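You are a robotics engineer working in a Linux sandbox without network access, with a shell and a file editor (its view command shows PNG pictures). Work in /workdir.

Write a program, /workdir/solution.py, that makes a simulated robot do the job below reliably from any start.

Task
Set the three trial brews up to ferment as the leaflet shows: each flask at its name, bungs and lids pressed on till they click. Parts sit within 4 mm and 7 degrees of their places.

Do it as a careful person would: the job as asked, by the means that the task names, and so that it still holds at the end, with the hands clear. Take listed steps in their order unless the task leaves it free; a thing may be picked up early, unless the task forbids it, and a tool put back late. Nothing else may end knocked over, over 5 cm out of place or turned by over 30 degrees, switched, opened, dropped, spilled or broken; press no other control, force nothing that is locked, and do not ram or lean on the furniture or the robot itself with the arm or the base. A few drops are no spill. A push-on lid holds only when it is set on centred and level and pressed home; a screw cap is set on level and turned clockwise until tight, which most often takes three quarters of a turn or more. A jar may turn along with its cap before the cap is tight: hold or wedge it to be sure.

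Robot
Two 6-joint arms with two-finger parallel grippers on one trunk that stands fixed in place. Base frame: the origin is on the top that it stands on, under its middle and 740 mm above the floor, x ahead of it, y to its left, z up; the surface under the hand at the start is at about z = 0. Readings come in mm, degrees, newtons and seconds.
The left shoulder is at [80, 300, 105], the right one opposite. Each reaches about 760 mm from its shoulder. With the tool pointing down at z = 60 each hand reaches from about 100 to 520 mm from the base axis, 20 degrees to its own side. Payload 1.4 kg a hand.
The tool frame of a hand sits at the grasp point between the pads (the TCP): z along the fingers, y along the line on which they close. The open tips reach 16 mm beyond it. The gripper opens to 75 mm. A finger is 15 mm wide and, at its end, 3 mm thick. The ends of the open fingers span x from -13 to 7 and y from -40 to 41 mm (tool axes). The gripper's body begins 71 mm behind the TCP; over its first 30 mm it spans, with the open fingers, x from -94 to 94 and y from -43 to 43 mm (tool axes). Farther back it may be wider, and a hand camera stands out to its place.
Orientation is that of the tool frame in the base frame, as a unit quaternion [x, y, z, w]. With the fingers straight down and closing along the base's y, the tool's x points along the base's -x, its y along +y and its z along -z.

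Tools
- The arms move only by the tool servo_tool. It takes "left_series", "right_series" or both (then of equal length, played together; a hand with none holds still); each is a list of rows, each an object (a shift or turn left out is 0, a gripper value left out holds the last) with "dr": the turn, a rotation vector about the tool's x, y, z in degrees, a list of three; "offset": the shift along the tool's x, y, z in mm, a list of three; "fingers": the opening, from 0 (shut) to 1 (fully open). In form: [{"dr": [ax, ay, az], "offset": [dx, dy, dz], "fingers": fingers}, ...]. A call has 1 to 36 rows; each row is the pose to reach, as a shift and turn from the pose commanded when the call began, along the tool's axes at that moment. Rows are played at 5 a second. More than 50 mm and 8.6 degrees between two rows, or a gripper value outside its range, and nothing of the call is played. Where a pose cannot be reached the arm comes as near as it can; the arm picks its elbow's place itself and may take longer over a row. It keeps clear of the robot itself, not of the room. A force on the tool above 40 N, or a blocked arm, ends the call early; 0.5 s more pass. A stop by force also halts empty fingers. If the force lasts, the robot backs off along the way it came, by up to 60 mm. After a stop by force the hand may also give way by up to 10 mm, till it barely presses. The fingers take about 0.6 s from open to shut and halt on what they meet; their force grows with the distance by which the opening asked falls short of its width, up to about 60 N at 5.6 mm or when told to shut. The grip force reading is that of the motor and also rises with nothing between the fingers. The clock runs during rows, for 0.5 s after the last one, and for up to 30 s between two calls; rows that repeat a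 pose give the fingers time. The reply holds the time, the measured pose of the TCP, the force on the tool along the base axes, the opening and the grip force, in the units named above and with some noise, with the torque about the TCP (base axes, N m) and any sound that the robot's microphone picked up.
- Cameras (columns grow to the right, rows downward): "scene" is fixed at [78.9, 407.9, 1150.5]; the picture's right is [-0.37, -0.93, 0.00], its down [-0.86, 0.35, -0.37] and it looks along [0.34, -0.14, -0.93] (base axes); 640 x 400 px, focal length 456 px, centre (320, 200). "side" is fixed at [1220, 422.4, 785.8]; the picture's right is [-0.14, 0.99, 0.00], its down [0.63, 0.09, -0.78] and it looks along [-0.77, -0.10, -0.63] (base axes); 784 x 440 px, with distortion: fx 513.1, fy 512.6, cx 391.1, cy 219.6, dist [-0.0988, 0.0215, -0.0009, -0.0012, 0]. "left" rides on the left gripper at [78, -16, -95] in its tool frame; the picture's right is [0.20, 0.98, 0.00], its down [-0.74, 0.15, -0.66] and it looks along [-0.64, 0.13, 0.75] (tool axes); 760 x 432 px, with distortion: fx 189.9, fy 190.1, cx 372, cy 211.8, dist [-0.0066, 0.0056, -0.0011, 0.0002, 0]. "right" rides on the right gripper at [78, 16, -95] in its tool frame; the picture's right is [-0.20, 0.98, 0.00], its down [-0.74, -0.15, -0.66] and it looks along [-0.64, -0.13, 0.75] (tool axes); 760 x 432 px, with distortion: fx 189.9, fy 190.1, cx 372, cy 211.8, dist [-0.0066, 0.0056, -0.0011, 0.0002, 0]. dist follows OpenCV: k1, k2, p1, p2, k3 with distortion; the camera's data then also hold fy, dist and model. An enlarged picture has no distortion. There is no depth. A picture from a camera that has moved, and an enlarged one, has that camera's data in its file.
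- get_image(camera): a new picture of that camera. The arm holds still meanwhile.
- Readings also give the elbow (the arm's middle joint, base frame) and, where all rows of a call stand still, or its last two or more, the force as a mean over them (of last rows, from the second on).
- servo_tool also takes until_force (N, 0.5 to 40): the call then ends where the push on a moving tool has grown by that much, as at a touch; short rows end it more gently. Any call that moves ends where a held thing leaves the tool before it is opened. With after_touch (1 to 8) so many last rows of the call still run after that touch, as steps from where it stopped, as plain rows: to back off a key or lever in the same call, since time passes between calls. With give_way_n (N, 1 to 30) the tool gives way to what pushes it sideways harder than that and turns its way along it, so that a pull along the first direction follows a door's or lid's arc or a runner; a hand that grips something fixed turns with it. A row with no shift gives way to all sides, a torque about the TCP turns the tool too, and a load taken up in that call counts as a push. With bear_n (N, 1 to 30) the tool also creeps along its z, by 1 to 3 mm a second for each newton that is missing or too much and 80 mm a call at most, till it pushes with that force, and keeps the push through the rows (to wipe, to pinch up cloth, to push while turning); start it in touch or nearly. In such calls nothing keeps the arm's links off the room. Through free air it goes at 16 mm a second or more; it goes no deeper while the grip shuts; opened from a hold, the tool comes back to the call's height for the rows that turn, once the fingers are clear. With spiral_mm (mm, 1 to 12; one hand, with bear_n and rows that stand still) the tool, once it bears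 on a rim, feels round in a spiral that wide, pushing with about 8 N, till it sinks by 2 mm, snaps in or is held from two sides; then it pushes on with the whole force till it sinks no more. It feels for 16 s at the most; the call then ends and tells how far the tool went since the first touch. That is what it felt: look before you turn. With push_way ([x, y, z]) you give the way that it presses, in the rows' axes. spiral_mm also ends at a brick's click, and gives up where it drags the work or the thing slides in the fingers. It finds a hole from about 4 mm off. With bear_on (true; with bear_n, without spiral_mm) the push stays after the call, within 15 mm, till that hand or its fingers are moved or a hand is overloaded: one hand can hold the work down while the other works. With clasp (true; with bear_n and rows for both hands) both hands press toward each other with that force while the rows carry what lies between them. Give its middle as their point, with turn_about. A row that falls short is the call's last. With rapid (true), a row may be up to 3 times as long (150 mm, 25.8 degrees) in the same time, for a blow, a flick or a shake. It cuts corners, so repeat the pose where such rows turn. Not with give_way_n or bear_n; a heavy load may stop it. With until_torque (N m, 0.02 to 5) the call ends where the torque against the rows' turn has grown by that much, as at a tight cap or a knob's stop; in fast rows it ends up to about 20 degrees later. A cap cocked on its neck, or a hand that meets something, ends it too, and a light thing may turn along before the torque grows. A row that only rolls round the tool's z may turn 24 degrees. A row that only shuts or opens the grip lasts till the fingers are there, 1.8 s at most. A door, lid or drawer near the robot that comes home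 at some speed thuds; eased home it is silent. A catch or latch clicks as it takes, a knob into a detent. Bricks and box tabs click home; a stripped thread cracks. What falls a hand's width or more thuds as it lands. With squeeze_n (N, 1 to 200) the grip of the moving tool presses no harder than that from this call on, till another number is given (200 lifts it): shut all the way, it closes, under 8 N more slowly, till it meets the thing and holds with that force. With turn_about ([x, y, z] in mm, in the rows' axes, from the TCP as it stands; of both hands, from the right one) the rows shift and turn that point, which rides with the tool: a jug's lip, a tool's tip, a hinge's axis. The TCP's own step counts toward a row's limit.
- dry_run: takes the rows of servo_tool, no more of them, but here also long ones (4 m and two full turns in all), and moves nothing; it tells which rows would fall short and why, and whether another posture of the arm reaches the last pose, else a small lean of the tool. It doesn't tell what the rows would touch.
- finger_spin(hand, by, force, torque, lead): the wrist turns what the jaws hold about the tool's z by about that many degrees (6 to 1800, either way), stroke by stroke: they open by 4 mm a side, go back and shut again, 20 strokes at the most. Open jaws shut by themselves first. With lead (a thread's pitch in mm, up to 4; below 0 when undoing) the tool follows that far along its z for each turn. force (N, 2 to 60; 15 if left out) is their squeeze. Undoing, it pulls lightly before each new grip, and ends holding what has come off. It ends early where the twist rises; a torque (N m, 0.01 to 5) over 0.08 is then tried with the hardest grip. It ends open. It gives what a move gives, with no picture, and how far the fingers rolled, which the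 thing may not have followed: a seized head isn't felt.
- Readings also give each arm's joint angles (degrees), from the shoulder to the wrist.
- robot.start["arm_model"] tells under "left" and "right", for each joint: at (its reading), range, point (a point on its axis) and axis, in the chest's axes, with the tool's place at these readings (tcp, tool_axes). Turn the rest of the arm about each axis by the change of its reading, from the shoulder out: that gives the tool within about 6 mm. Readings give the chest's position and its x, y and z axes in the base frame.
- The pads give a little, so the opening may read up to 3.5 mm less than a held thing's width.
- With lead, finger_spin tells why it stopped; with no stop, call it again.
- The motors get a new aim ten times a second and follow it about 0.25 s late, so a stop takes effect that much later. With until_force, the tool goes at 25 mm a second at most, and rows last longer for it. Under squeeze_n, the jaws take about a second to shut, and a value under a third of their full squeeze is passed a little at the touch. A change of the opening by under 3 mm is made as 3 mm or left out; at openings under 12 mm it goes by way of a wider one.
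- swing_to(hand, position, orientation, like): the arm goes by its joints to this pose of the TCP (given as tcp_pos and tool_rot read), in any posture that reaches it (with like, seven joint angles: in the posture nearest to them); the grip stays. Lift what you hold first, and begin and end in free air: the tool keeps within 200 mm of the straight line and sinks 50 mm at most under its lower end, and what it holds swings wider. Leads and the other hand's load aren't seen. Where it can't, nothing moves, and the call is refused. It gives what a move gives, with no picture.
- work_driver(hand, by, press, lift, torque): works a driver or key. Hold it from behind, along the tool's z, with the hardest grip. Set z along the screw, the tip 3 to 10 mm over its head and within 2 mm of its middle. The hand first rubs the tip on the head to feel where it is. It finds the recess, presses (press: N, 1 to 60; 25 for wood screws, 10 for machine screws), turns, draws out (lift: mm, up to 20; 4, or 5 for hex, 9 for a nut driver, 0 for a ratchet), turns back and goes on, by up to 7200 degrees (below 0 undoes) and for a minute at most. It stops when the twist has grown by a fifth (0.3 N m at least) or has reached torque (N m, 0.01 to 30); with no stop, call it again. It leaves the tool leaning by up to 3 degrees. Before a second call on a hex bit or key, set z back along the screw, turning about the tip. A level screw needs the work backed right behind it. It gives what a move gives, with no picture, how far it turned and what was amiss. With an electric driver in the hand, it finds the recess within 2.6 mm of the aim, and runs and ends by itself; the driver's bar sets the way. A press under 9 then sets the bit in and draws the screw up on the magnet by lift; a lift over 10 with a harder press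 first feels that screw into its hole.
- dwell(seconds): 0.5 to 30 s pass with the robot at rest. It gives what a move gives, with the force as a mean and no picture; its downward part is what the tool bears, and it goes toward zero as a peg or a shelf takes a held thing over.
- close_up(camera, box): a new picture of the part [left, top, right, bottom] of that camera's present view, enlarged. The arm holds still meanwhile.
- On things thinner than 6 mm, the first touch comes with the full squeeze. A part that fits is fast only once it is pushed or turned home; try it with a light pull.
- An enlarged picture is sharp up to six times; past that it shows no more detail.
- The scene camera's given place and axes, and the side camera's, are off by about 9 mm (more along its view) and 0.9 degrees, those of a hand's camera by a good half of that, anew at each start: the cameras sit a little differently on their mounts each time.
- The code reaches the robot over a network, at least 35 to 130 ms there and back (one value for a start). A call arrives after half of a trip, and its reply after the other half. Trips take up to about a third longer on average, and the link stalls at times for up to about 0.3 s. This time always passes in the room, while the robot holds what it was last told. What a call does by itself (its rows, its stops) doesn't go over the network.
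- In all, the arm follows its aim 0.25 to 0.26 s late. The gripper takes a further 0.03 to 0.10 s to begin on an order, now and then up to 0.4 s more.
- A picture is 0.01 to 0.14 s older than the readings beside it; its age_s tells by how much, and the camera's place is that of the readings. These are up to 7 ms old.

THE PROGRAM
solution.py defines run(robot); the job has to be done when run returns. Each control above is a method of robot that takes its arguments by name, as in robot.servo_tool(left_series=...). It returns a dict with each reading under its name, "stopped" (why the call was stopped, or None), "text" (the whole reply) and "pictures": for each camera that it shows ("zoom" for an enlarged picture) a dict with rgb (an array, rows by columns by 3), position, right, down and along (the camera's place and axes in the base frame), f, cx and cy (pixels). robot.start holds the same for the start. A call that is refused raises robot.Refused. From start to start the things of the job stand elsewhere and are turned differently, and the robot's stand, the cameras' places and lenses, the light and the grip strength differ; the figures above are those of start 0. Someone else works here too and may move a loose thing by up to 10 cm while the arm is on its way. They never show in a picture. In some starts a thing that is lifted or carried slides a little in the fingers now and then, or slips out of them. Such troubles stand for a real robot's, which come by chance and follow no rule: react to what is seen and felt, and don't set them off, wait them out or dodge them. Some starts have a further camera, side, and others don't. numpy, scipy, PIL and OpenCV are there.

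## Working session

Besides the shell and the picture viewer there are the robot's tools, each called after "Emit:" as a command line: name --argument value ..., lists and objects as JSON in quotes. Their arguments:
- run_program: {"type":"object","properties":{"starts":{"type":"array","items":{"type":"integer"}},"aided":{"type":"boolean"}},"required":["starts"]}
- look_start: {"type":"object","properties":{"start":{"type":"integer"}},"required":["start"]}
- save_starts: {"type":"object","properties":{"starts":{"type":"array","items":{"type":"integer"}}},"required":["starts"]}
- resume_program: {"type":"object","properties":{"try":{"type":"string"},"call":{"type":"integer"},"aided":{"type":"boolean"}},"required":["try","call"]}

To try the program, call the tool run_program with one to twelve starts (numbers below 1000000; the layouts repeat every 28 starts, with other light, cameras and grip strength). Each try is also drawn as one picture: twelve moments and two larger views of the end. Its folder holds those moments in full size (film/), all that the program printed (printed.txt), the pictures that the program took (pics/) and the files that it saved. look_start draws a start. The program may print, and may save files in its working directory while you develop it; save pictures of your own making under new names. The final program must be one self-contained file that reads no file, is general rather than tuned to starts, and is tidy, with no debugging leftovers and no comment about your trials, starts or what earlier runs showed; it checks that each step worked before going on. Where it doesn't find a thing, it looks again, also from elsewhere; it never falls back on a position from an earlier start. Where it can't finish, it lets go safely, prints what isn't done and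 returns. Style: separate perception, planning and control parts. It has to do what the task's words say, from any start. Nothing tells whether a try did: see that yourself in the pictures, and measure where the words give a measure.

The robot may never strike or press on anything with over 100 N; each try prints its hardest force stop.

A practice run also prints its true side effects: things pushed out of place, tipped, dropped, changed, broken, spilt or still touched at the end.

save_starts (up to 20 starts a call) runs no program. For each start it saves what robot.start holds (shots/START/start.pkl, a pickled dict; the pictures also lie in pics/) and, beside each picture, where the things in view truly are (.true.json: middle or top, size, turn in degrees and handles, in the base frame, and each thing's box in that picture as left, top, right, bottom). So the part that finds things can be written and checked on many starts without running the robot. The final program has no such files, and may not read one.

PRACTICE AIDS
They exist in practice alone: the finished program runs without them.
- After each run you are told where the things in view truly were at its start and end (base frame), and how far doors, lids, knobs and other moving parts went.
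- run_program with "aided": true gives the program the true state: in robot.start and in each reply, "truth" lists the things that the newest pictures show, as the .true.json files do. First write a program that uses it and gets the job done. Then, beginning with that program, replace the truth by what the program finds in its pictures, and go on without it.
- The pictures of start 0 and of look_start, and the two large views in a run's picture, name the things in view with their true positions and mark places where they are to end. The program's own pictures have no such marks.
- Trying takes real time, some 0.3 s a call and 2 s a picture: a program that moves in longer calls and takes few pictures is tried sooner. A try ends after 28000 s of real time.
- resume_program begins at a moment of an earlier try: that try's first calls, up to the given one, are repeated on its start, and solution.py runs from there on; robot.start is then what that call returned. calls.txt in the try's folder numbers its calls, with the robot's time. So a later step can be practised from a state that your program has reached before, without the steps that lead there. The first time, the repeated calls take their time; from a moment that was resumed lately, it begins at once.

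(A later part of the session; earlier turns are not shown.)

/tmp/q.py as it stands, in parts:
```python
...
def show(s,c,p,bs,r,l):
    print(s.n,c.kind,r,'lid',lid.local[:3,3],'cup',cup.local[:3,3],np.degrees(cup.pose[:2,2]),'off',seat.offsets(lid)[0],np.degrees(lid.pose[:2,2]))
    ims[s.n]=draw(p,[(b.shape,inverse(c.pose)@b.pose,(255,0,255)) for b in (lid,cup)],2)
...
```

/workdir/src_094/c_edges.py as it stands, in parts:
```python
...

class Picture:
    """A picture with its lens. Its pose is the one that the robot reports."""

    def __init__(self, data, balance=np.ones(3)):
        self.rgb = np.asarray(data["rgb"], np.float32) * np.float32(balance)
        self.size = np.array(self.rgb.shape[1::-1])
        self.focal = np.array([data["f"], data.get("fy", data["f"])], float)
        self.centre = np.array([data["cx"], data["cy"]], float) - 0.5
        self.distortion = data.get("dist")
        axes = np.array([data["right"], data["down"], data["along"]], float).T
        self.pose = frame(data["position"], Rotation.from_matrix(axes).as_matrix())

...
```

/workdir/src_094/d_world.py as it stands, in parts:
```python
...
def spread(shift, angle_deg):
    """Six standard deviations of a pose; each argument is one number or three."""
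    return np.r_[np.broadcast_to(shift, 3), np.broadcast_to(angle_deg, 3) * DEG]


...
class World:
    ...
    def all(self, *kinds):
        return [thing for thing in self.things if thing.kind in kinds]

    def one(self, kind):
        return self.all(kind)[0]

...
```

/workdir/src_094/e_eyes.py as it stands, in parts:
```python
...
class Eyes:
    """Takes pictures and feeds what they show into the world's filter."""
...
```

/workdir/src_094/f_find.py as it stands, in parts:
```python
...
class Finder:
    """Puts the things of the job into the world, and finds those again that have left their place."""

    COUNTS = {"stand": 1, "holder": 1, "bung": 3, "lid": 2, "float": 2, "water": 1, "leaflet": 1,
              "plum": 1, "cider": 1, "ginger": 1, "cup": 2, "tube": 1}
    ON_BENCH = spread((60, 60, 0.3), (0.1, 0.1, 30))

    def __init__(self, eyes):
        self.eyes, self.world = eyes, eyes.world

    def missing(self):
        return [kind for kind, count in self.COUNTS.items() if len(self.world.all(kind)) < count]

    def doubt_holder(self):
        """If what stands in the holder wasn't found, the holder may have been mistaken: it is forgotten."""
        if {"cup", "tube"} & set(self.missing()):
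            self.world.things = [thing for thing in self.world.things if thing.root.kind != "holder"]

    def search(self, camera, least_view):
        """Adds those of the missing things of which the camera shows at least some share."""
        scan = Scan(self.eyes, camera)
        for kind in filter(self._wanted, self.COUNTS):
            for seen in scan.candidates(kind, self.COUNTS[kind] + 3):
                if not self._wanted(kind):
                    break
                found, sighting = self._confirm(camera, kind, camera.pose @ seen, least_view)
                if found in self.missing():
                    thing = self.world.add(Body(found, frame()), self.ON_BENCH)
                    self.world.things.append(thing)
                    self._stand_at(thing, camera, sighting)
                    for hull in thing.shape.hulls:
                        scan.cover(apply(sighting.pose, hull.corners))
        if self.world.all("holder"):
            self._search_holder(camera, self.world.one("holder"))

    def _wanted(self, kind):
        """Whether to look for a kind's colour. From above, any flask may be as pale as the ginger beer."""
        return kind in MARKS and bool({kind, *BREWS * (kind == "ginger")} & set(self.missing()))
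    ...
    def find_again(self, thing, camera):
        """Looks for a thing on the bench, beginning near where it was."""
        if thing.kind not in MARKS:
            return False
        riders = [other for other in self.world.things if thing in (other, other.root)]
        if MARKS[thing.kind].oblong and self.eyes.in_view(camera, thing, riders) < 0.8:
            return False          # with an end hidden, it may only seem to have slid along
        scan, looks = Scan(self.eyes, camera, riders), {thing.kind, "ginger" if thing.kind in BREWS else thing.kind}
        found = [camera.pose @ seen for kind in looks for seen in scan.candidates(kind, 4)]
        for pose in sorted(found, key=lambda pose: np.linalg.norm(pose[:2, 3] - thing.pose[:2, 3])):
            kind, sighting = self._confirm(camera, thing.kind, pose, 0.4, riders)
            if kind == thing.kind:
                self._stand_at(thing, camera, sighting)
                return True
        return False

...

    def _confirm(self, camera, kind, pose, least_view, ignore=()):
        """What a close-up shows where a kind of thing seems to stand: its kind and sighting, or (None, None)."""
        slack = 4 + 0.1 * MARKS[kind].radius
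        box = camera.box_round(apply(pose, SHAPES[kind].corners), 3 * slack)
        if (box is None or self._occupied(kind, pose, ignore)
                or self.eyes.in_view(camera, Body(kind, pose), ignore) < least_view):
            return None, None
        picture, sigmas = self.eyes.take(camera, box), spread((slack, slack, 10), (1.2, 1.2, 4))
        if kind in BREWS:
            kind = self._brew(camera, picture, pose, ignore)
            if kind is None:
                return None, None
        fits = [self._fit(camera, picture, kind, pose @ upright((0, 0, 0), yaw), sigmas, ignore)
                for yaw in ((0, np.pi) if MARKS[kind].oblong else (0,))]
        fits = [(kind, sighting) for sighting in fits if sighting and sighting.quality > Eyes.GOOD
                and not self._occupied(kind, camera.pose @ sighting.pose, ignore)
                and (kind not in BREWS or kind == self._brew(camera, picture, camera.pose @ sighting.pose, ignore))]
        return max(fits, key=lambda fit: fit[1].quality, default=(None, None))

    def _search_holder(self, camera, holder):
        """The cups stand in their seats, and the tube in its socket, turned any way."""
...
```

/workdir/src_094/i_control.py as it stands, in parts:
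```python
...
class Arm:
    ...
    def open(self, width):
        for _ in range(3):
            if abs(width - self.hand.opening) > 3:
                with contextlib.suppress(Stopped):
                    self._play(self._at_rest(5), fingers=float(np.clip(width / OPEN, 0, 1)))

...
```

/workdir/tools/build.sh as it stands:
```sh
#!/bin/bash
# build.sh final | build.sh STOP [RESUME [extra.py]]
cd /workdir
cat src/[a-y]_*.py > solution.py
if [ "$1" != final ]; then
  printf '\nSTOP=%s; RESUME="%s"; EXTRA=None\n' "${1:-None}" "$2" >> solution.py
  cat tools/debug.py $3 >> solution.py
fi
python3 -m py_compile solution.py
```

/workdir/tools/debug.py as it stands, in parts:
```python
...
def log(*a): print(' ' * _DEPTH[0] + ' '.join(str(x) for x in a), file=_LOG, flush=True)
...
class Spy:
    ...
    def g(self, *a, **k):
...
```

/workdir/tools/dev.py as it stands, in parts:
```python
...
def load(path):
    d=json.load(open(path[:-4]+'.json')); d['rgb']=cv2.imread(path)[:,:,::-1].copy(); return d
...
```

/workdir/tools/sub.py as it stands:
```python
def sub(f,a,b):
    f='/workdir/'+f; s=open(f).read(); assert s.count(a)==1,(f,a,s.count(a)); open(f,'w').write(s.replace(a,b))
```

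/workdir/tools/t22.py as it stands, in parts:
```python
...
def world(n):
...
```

```bash
cd /workdir && python3 - <<'E'
import re,glob
import numpy as np
rows=[];false=[];other={}
for f in sorted(glob.glob('runs/0[789]*/log.txt')):
    t=open(f).read()
    fits={}
    for m in re.finditer(r'\[(\d+)\] fit (\w+) \[([^\]]*)\] \(([\d.]+), (\d+)\)',t):
        fits.setdefault((int(m[1]),m[2]),[]).append((float(m[4]),int(m[5]),m[3]))
    for (n,k),v in fits.items():
        v.sort(reverse=True)
        if k=='holder':
            (rows if v[0][0]>.42 else false).append((v[0][0],v[1][0] if len(v)>1 else 0,v[0][1],f[5:17],n,v[0][2]))
        other.setdefault(k,[]).append(v[0][:2])
for r in sorted(rows)[:14]: print(r)
print(len(rows),np.percentile([r[0] for r in rows],[10,50,90]),np.percentile([r[0]-r[1] for r in rows],[0,10,50,90]))
for r in sorted(false,reverse=True)[:14]: print(r)
for k,v in other.items():
    v=np.array(v); g=v[v[:,0]>.42]
    print(k,len(g),'q',np.sort(g[:,0])[:8],'n',np.sort(g[:,1])[:8],'rejected',np.sort(v[v[:,0]<=.42][:,0])[::-1][:8])
E
```

```text
(0.43, 0.29, 37, '071_start66/', 748, ' 327. -237.')
(0.43, 0.31, 43, '071_start66/', 669, ' 306. -219.')
(0.43, 0.34, 100, '086_start251', 42, ' 225. -103.')
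(0.43, 0.4, 99, '086_start242', 21, '310. -59.')
(0.44, 0.32, 99, '071_start71/', 21, '383. -63.')
(0.44, 0.32, 100, '087_start236', 21, ' 347. -102.')
(0.44, 0.34, 100, '087_start231', 21, '375. -86.')
(0.44, 0.36, 100, '083_start134', 19, '347. -39.')
(0.45, 0.19, 70, '075_start87/', 19, '350.  -2.')
(0.45, 0.3, 99, '084_start211', 21, '369. -49.')
(0.45, 0.31, 101, '077_start113', 48, '441.  93.')
(0.45, 0.32, 100, '086_start245', 21, '357. -51.')
(0.45, 0.34, 109, '090_start254', 21, '389. -43.')
(0.45, 0.35, 100, '084_start209', 21, '400. -69.')
129 [0.45 0.51 0.57] [0.01 0.08 0.11 0.24]
(0.42, 0.36, 100, '086_start251', 19, '222. -98.')
(0.42, 0.35, 100, '083_start158', 21, '311. -83.')
(0.42, 0.33, 99, '086_start239', 19, '381. -59.')
(0.42, 0.32, 109, '075_start86/', 21, '401. -45.')
(0.41, 0.32, 15, '071_start66/', 739, ' 323. -255.')
(0.36, 0.31, 100, '095_start273', 96, '350. -48.')
(0.35, 0.27, 100, '095_start273', 42, '352. -48.')
(0.33, 0.32, 94, '095_start273', 105, '377. -32.')
(0.33, 0.3, 100, '095_start273', 19, '354. -49.')
(0.27, 0.08, 81, '077_start113', 23, '134. 553.')
(0.25, 0.14, 109, '095_start273', 107, '354. 677.')
(0.24, 0.24, 100, '095_start273', 55, '-159. -271.')
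(0.24, 0.15, 95, '086_start251', 20, '106. -68.')
(0.22, 0.22, 107, '095_start273', 106, '235. 587.')
stand 109 q [0.53 0.67 0.69 0.72 0.72 0.73 0.73 0.73] n [148. 173. 174. 178. 184. 192. 196. 197.] rejected [0.2  0.2  0.2  0.19 0.19 0.19 0.18 0.18]
holder 129 q [0.43 0.43 0.43 0.43 0.44 0.44 0.44 0.44] n [23. 29. 37. 43. 70. 74. 74. 74.] rejected [0.42 0.42 0.42 0.42 0.41 0.36 0.35 0.33]
bung 330 q [0.61 0.7  0.76 0.77 0.77 0.78 0.78 0.78] n [57. 58. 58. 58. 58. 58. 58. 58.] rejected [0.36 0.3  0.19 0.17 0.08 0.08 0.08 0.02]
lid 229 q [0.6  0.61 0.67 0.67 0.69 0.71 0.71 0.72] n [21. 23. 23. 28. 31. 35. 38. 39.] rejected [0.33 0.33 0.32 0.32 0.32 0.31 0.3  0.3 ]
float 228 q [0.57 0.62 0.65 0.67 0.69 0.72 0.74 0.76] n [26. 43. 43. 44. 45. 45. 45. 45.] rejected [0.41 0.41 0.4  0.35 0.34 0.33 0.32 0.32]
water 109 q [0.49 0.69 0.71 0.72 0.73 0.73 0.75 0.75] n [64. 69. 73. 89. 90. 94. 94. 95.] rejected [0.21 0.12 0.11]
leaflet 109 q [0.43 0.44 0.44 0.45 0.47 0.49 0.49 0.5 ] n [33. 51. 51. 51. 51. 51. 51. 51.] rejected [0.42 0.4  0.38 0.38 0.38 0.38 0.36 0.35]
plum 110 q [0.57 0.61 0.64 0.65 0.65 0.67 0.68 0.68] n [117. 140. 153. 177. 185. 185. 185. 187.] rejected [0.2  0.19 0.18 0.18 0.18 0.17 0.17 0.17]
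cider 109 q [0.57 0.6  0.63 0.65 0.66 0.66 0.67 0.67] n [123. 140. 148. 166. 166. 171. 173. 176.] rejected [0.22 0.22 0.21 0.2  0.2  0.2  0.2  0.2 ]
ginger 111 q [0.52 0.58 0.59 0.59 0.6  0.6  0.6  0.61] n [108. 121. 186. 186. 186. 187. 187. 188.] rejected [0.26 0.26 0.26 0.25 0.24 0.23 0.23 0.23]
cup 216 q [0.66 0.72 0.72 0.72 0.73 0.73 0.73 0.73] n [60. 60. 61. 61. 61. 61. 62. 63.] rejected [0.19 0.15 0.13 0.13 0.13 0.1  0.09 0.08]
tube 109 q [0.5  0.55 0.55 0.56 0.57 0.59 0.61 0.61] n [21. 56. 58. 64. 66. 66. 66. 67.] rejected [0.32 0.31 0.2  0.18 0.16 0.12 0.12 0.08]
```

```bash
cd /workdir && python3 - <<'E'
exec(open('tools/sub.py').read())
sub('src/c_edges.py','''class Picture:
    """A picture with its lens.''','''def unclipped(rgb):
    """Where overexposure has cut off the red of a warm colour, that is judged from its green and blue."""
    red, green, blue = np.moveaxis(np.asarray(rgb, np.float32), -1, 0)
    lost = np.clip((red - 240) / 12, 0, 1) * np.maximum(1.5 * green - 0.5 * blue - red, 0)
    return np.dstack([red + lost, green, blue])


class Picture:
    """A picture with its lens.''')
sub('src/c_edges.py','np.asarray(data["rgb"], np.float32) * np.float32(balance)','unclipped(data["rgb"]) * np.float32(balance)')
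sub('src/f_find.py','''    ON_BENCH = spread((60, 60, 0.3), (0.1, 0.1, 30))
''','''    ON_BENCH = spread((60, 60, 0.3), (0.1, 0.1, 30))
    # The share of its edges that a new thing must show. The holder's are partly hidden by what stands in it.
    ENOUGH = {"holder": 0.32}
''')
sub('src/f_find.py','''                found, sighting = self._confirm(camera, kind, camera.pose @ seen, least_view)
''','''                found, sighting = self._confirm(camera, kind, camera.pose @ seen, least_view,
                                                self.ENOUGH.get(kind, Eyes.GOOD))
''')
sub('src/f_find.py','''        if self.world.all("holder"):
            self._search_holder(camera, self.world.one("holder"))
''','''        if self.world.all("holder"):
            self._search_holder(camera, self.world.one("holder"))
            if not self.world.all("cup") + self.world.all("tube"):
                self.doubt_holder()
''')
sub('src/f_find.py','self._confirm(camera, thing.kind, pose, 0.4, riders)','self._confirm(camera, thing.kind, pose, 0.4, Eyes.GOOD, riders)')
sub('src/f_find.py','def _confirm(self, camera, kind, pose, least_view, ignore=()):','def _confirm(self, camera, kind, pose, least_view, least_quality, ignore=()):')
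sub('src/f_find.py','if sighting and sighting.quality > Eyes.GOOD\n','if sighting and sighting.quality > least_quality\n')
E
grep -n "_confirm" src/*.py tools/debug.py; grep -n -A4 "def all" src/d_world.py; grep -n "CUP_SEATS =\|TUBE_SEAT =" src/*.py; python3 - <<'E'
exec(open('/workdir/tools/dev.py').read())
d=load('/workdir/runs/095_start273/pics/021_zoom.png'); t=time.time(); p=Picture(d); print(p.rgb.dtype,p.rgb.flags['C_CONTIGUOUS'],p.rgb.shape,time.time()-t)
import os
for s in (268,264,274):
    fr=[]
    for f in sorted(glob.glob(f'/workdir/runs/094_start{s}/pics/*.png'))[:400:4]:
        r=cv2.imread(f)[:,:,::-1]; fr.append((np.abs(unclipped(r)-r).max(-1)>5).mean())
    print(s,np.percentile(fr,[50,90,100]))
E
tools/build.sh 0
```

```text
src/f_find.py:157:                found, sighting = self._confirm(camera, kind, camera.pose @ seen, least_view,
src/f_find.py:217:            kind, sighting = self._confirm(camera, thing.kind, pose, 0.4, Eyes.GOOD, riders)
src/f_find.py:238:    def _confirm(self, camera, kind, pose, least_view, least_quality, ignore=()):
146:    def all(self, *kinds):
147-        return [thing for thing in self.things if thing.kind in kinds]
148-
149-    def one(self, kind):
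150-        return self.all(kind)[0]
src/b_shapes.py:278:CUP_SEATS = ((-75, 0, 10), (-5, 0, 10))
src/b_shapes.py:280:TUBE_SEAT = (70, 0, 5)
float32 True (400, 640, 3) 0.006718635559082031
268 [0.   0.   0.01]
264 [0.   0.   0.01]
274 [0. 0. 0.]
```

Emit:
run_program --starts '[273,268,251]'

```text
start 273: the program ran to its end; ended at 43 s after 47 calls; force stops 0; side effects: none; picture: runs/096_start273/film.png
truly, at the start (base frame, mm): flask stand middle [408.0, 217.0, 12.0], turned -133.0 degrees; cider flask middle [444.0, 459.0, 78.0], turned -122.0 degrees; plum wine flask middle [719.0, 386.0, 78.0], turned -145.0 degrees; ginger beer flask middle [612.0, 507.0, 78.0], turned -125.0 degrees; catch jar middle [643.0, 275.0, 58.0], turned -151.0 degrees; airlock cup middle [419.0, -5.0, 52.0], turned -144.0 degrees; airlock float middle [153.0, 110.0, 15.0], turned -149.0 degrees; airlock cup middle [362.0, -46.0, 52.0], turned -144.0 degrees; airlock float middle [196.0, 156.0, 15.0], turned -133.0 degrees; blow-off tube middle [328.0, -128.0, 88.0], turned 126.0 degrees; bored bung middle [226.0, 30.0, 14.0], turned -151.0 degrees; bored bung middle [194.0, -39.0, 14.0], turned -150.0 degrees; bored bung middle [170.0, -117.0, 14.0], turned -115.0 degrees; airlock lid middle [86.0, 124.0, 6.0], turned -134.0 degrees; airlock lid middle [61.0, -120.0, 6.0], turned -151.0 degrees; airlock holder middle [358.0, -49.0, 35.0], turned -144.0 degrees
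truly, at the end (base frame, mm): flask stand middle [408.0, 217.0, 12.0], turned -133.0 degrees; cider flask middle [444.0, 459.0, 78.0], turned -122.0 degrees; plum wine flask middle [719.0, 386.0, 78.0], turned -145.0 degrees; ginger beer flask middle [612.0, 507.0, 78.0], turned -125.0 degrees; catch jar middle [643.0, 275.0, 58.0], turned -151.0 degrees; airlock cup middle [419.0, -5.0, 52.0], turned -144.0 degrees; airlock float middle [153.0, 110.0, 15.0], turned -149.0 degrees; airlock cup middle [362.0, -46.0, 52.0], turned -144.0 degrees; airlock float middle [196.0, 156.0, 15.0], turned -133.0 degrees; blow-off tube middle [328.0, -128.0, 88.0], turned 126.0 degrees; bored bung middle [226.0, 30.0, 14.0], turned -151.0 degrees; bored bung middle [194.0, -39.0, 14.0], turned -150.0 degrees; bored bung middle [170.0, -117.0, 14.0], turned -115.0 degrees; airlock lid middle [86.0, 124.0, 6.0], turned -134.0 degrees; airlock lid middle [61.0, -120.0, 6.0], turned -151.0 degrees; airlock holder middle [358.0, -49.0, 35.0], turned -144.0 degrees
placed 0 calls 47 sim 42 real 69 wait 60 []

start 268: the program ran to its end; ended at 45 s after 50 calls; force stops 0; side effects: none; picture: runs/096_start268/film.png
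truly, at the start (base frame, mm): flask stand middle [436.0, 269.0, 12.0], turned -133.0 degrees; cider flask middle [591.0, 538.0, 78.0], turned -161.0 degrees; plum wine flask middle [746.0, 494.0, 78.0], turned -124.0 degrees; ginger beer flask middle [672.0, 656.0, 78.0], turned -114.0 degrees; catch jar middle [597.0, 251.0, 58.0], turned -158.0 degrees; airlock cup middle [363.0, -3.0, 52.0], turned -116.0 degrees; airlock float middle [209.0, 147.0, 15.0], turned -115.0 degrees; airlock cup middle [332.0, -65.0, 52.0], turned -116.0 degrees; airlock float middle [156.0, 25.0, 15.0], turned -152.0 degrees; blow-off tube middle [341.0, -153.0, 88.0], turned 154.0 degrees; bored bung middle [225.0, 85.0, 14.0], turned -110.0 degrees; bored bung middle [240.0, 9.0, 14.0], turned -151.0 degrees; bored bung middle [109.0, -39.0, 14.0], turned -100.0 degrees; airlock lid middle [137.0, 179.0, 6.0], turned -160.0 degrees; airlock lid middle [84.0, 68.0, 6.0], turned -133.0 degrees; airlock holder middle [330.0, -70.0, 35.0], turned -116.0 degrees
truly, at the end (base frame, mm): flask stand middle [436.0, 269.0, 12.0], turned -133.0 degrees; cider flask middle [591.0, 538.0, 78.0], turned -161.0 degrees; plum wine flask middle [746.0, 494.0, 78.0], turned -124.0 degrees; ginger beer flask middle [672.0, 656.0, 78.0], turned -114.0 degrees; catch jar middle [597.0, 251.0, 58.0], turned -158.0 degrees; airlock cup middle [363.0, -3.0, 52.0], turned -116.0 degrees; airlock float middle [209.0, 147.0, 15.0], turned -115.0 degrees; airlock cup middle [332.0, -65.0, 52.0], turned -116.0 degrees; airlock float middle [156.0, 25.0, 15.0], turned -152.0 degrees; blow-off tube middle [341.0, -153.0, 88.0], turned 154.0 degrees; bored bung middle [225.0, 85.0, 14.0], turned -110.0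 degrees; bored bung middle [240.0, 9.0, 14.0], turned -151.0 degrees; bored bung middle [109.0, -39.0, 14.0], turned -100.0 degrees; airlock lid middle [137.0, 179.0, 6.0], turned -160.0 degrees; airlock lid middle [84.0, 68.0, 6.0], turned -133.0 degrees; airlock holder middle [330.0, -70.0, 35.0], turned -116.0 degrees
placed 0 calls 50 sim 44 real 73 wait 63 []

start 251: the program ran to its end; ended at 61 s after 76 calls; force stops 0; side effects: none; picture: runs/096_start251/film.png
truly, at the start (base frame, mm): flask stand middle [436.0, 89.0, 12.0], turned -175.0 degrees; cider flask middle [712.0, 81.0, 78.0], turned -152.0 degrees; plum wine flask middle [805.0, -77.0, 78.0], turned 171.0 degrees; ginger beer flask middle [800.0, 194.0, 78.0], turned -152.0 degrees; catch jar middle [573.0, -113.0, 58.0], turned -173.0 degrees; airlock cup middle [299.0, -122.0, 52.0], turned 166.0 degrees; airlock float middle [326.0, 210.0, 15.0], turned -175.0 degrees; airlock cup middle [231.0, -106.0, 52.0], turned 166.0 degrees; airlock float middle [221.0, 216.0, 15.0], turned -146.0 degrees; blow-off tube middle [147.0, -133.0, 88.0], turned 76.0 degrees; bored bung middle [165.0, 20.0, 14.0], turned 170.0 degrees; bored bung middle [101.0, 37.0, 14.0], turned 177.0 degrees; bored bung middle [45.0, -77.0, 14.0], turned -173.0 degrees; airlock lid middle [187.0, 85.0, 6.0], turned -173.0 degrees; airlock lid middle [-12.0, 200.0, 6.0], turned -150.0 degrees; leaflet middle [551.0, -296.0, 133.0], turned 175.0 degrees
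truly, at the end (base frame, mm): flask stand middle [436.0, 89.0, 12.0], turned -175.0 degrees; cider flask middle [712.0, 81.0, 78.0], turned -152.0 degrees; plum wine flask middle [805.0, -77.0, 78.0], turned 171.0 degrees; ginger beer flask middle [800.0, 194.0, 78.0], turned -152.0 degrees; catch jar middle [573.0, -113.0, 58.0], turned -173.0 degrees; airlock cup middle [299.0, -122.0, 52.0], turned 166.0 degrees; airlock float middle [326.0, 210.0, 15.0], turned -175.0 degrees; airlock cup middle [231.0, -106.0, 52.0], turned 166.0 degrees; airlock float middle [221.0, 216.0, 15.0], turned -146.0 degrees; blow-off tube middle [147.0, -133.0, 88.0], turned 76.0 degrees; bored bung middle [165.0, 20.0, 14.0], turned 170.0 degrees; bored bung middle [101.0, 37.0, 14.0], turned 177.0 degrees; bored bung middle [45.0, -77.0, 14.0], turned -173.0 degrees; airlock lid middle [187.0, 85.0, 6.0], turned -173.0 degrees; airlock lid middle [-12.0, 200.0, 6.0], turned -150.0 degrees; airlock holder middle [226.0, -104.0, 35.0], turned 166.0 degrees
placed 0 calls 76 sim 60 real 107 wait 96 []
```

```bash
cd /workdir && for s in 273 268 251; do echo == $s; grep -v "fit tube" runs/096_start$s/log.txt | grep -i "holder\|missing\|float\|cup\|round\|survey\|err" | head -30; done; tools/build.sh final; awk 'length>120' solution.py | wc -l; python3 -m pyflakes solution.py 2>&1 | head; md5sum solution.py; cp solution.py solution_097.py; rm -rf src_097; cp -r src src_097
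```

```text
== 273
[16 t13] survey
 [19] fit holder [356. -50.] (0.36, 100)
 [19] fit holder [356. -50.] (0.42, 100)
 [25] fit float [151. 110.] (0.63, 63)
 [26] fit float [195. 157.] (0.58, 54)
 [32] fit cup [421.  -7.] (0.71, 100)
 [33] fit cup [364. -48.] (0.67, 100)
 missing []
 [37] round left gi 
 [38] round right st tu pl ci gi wa cu cu 
 [41] round left st ho tu pl ci gi wa cu 
 [42] round right 
 [45] round left st pl ci gi wa 
 [46] round right tu pl wa cu 
== 268
[16 t14] survey
 [21] fit holder [335. -75.] (0.38, 99)
 [21] fit holder [335. -75.] (0.46, 100)
 [27] fit float [148.  27.] (0.86, 69)
 [28] fit float [202. 149.] (0.81, 67)
 [34] fit cup [357.  -5.] (0.87, 101)
 [35] fit cup [326. -67.] (0.79, 101)
 missing ['stand']
 missing []
 [41] round left ci gi 
 [42] round right tu pl ci wa cu cu 
 [45] round left st ho tu pl ci gi wa cu cu 
 [46] round right tu pl ci wa cu cu 
 [48] round left st pl ci gi wa 
 [49] round right tu pl ci gi wa cu cu 
== 251
[16 t14] survey
 [19] fit holder [224. -98.] (0.42, 100)
 [19] fit holder [224. -98.] (0.32, 110)
 [26] fit float [779.  38.] (0.11, 72)
 [27] fit float [716.  46.] (0.17, 70)
 [28] fit float [743.  93.] (0.18, 71)
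 [34] fit cup [ 295. -122.] (0.86, 102)
 [35] fit cup [ 227. -104.] (0.78, 102)
 missing ['lid', 'float']
 [42] fit float [220. 218.] (0.95, 56)
 [43] fit float [326. 210.] (0.95, 63)
 missing ['lid']
 [44] round left 
 [45] round right st pl ci gi wa 
 missing ['lid']
 [51] round left st pl ci gi wa cu cu 
 [52] round right pl ci gi wa 
 missing ['lid']
 [58] round left ci gi 
 [59] round right st pl ci gi wa 
 missing ['lid']
 [65] round left 
 [66] round right pl ci gi wa 
 missing ['lid']
 missing ['lid']
 missing ['lid']
 missing []
0
python3.13: No module named pyflakes
72871cd895e0aff977c318ab823c8ce4  solution.py
```

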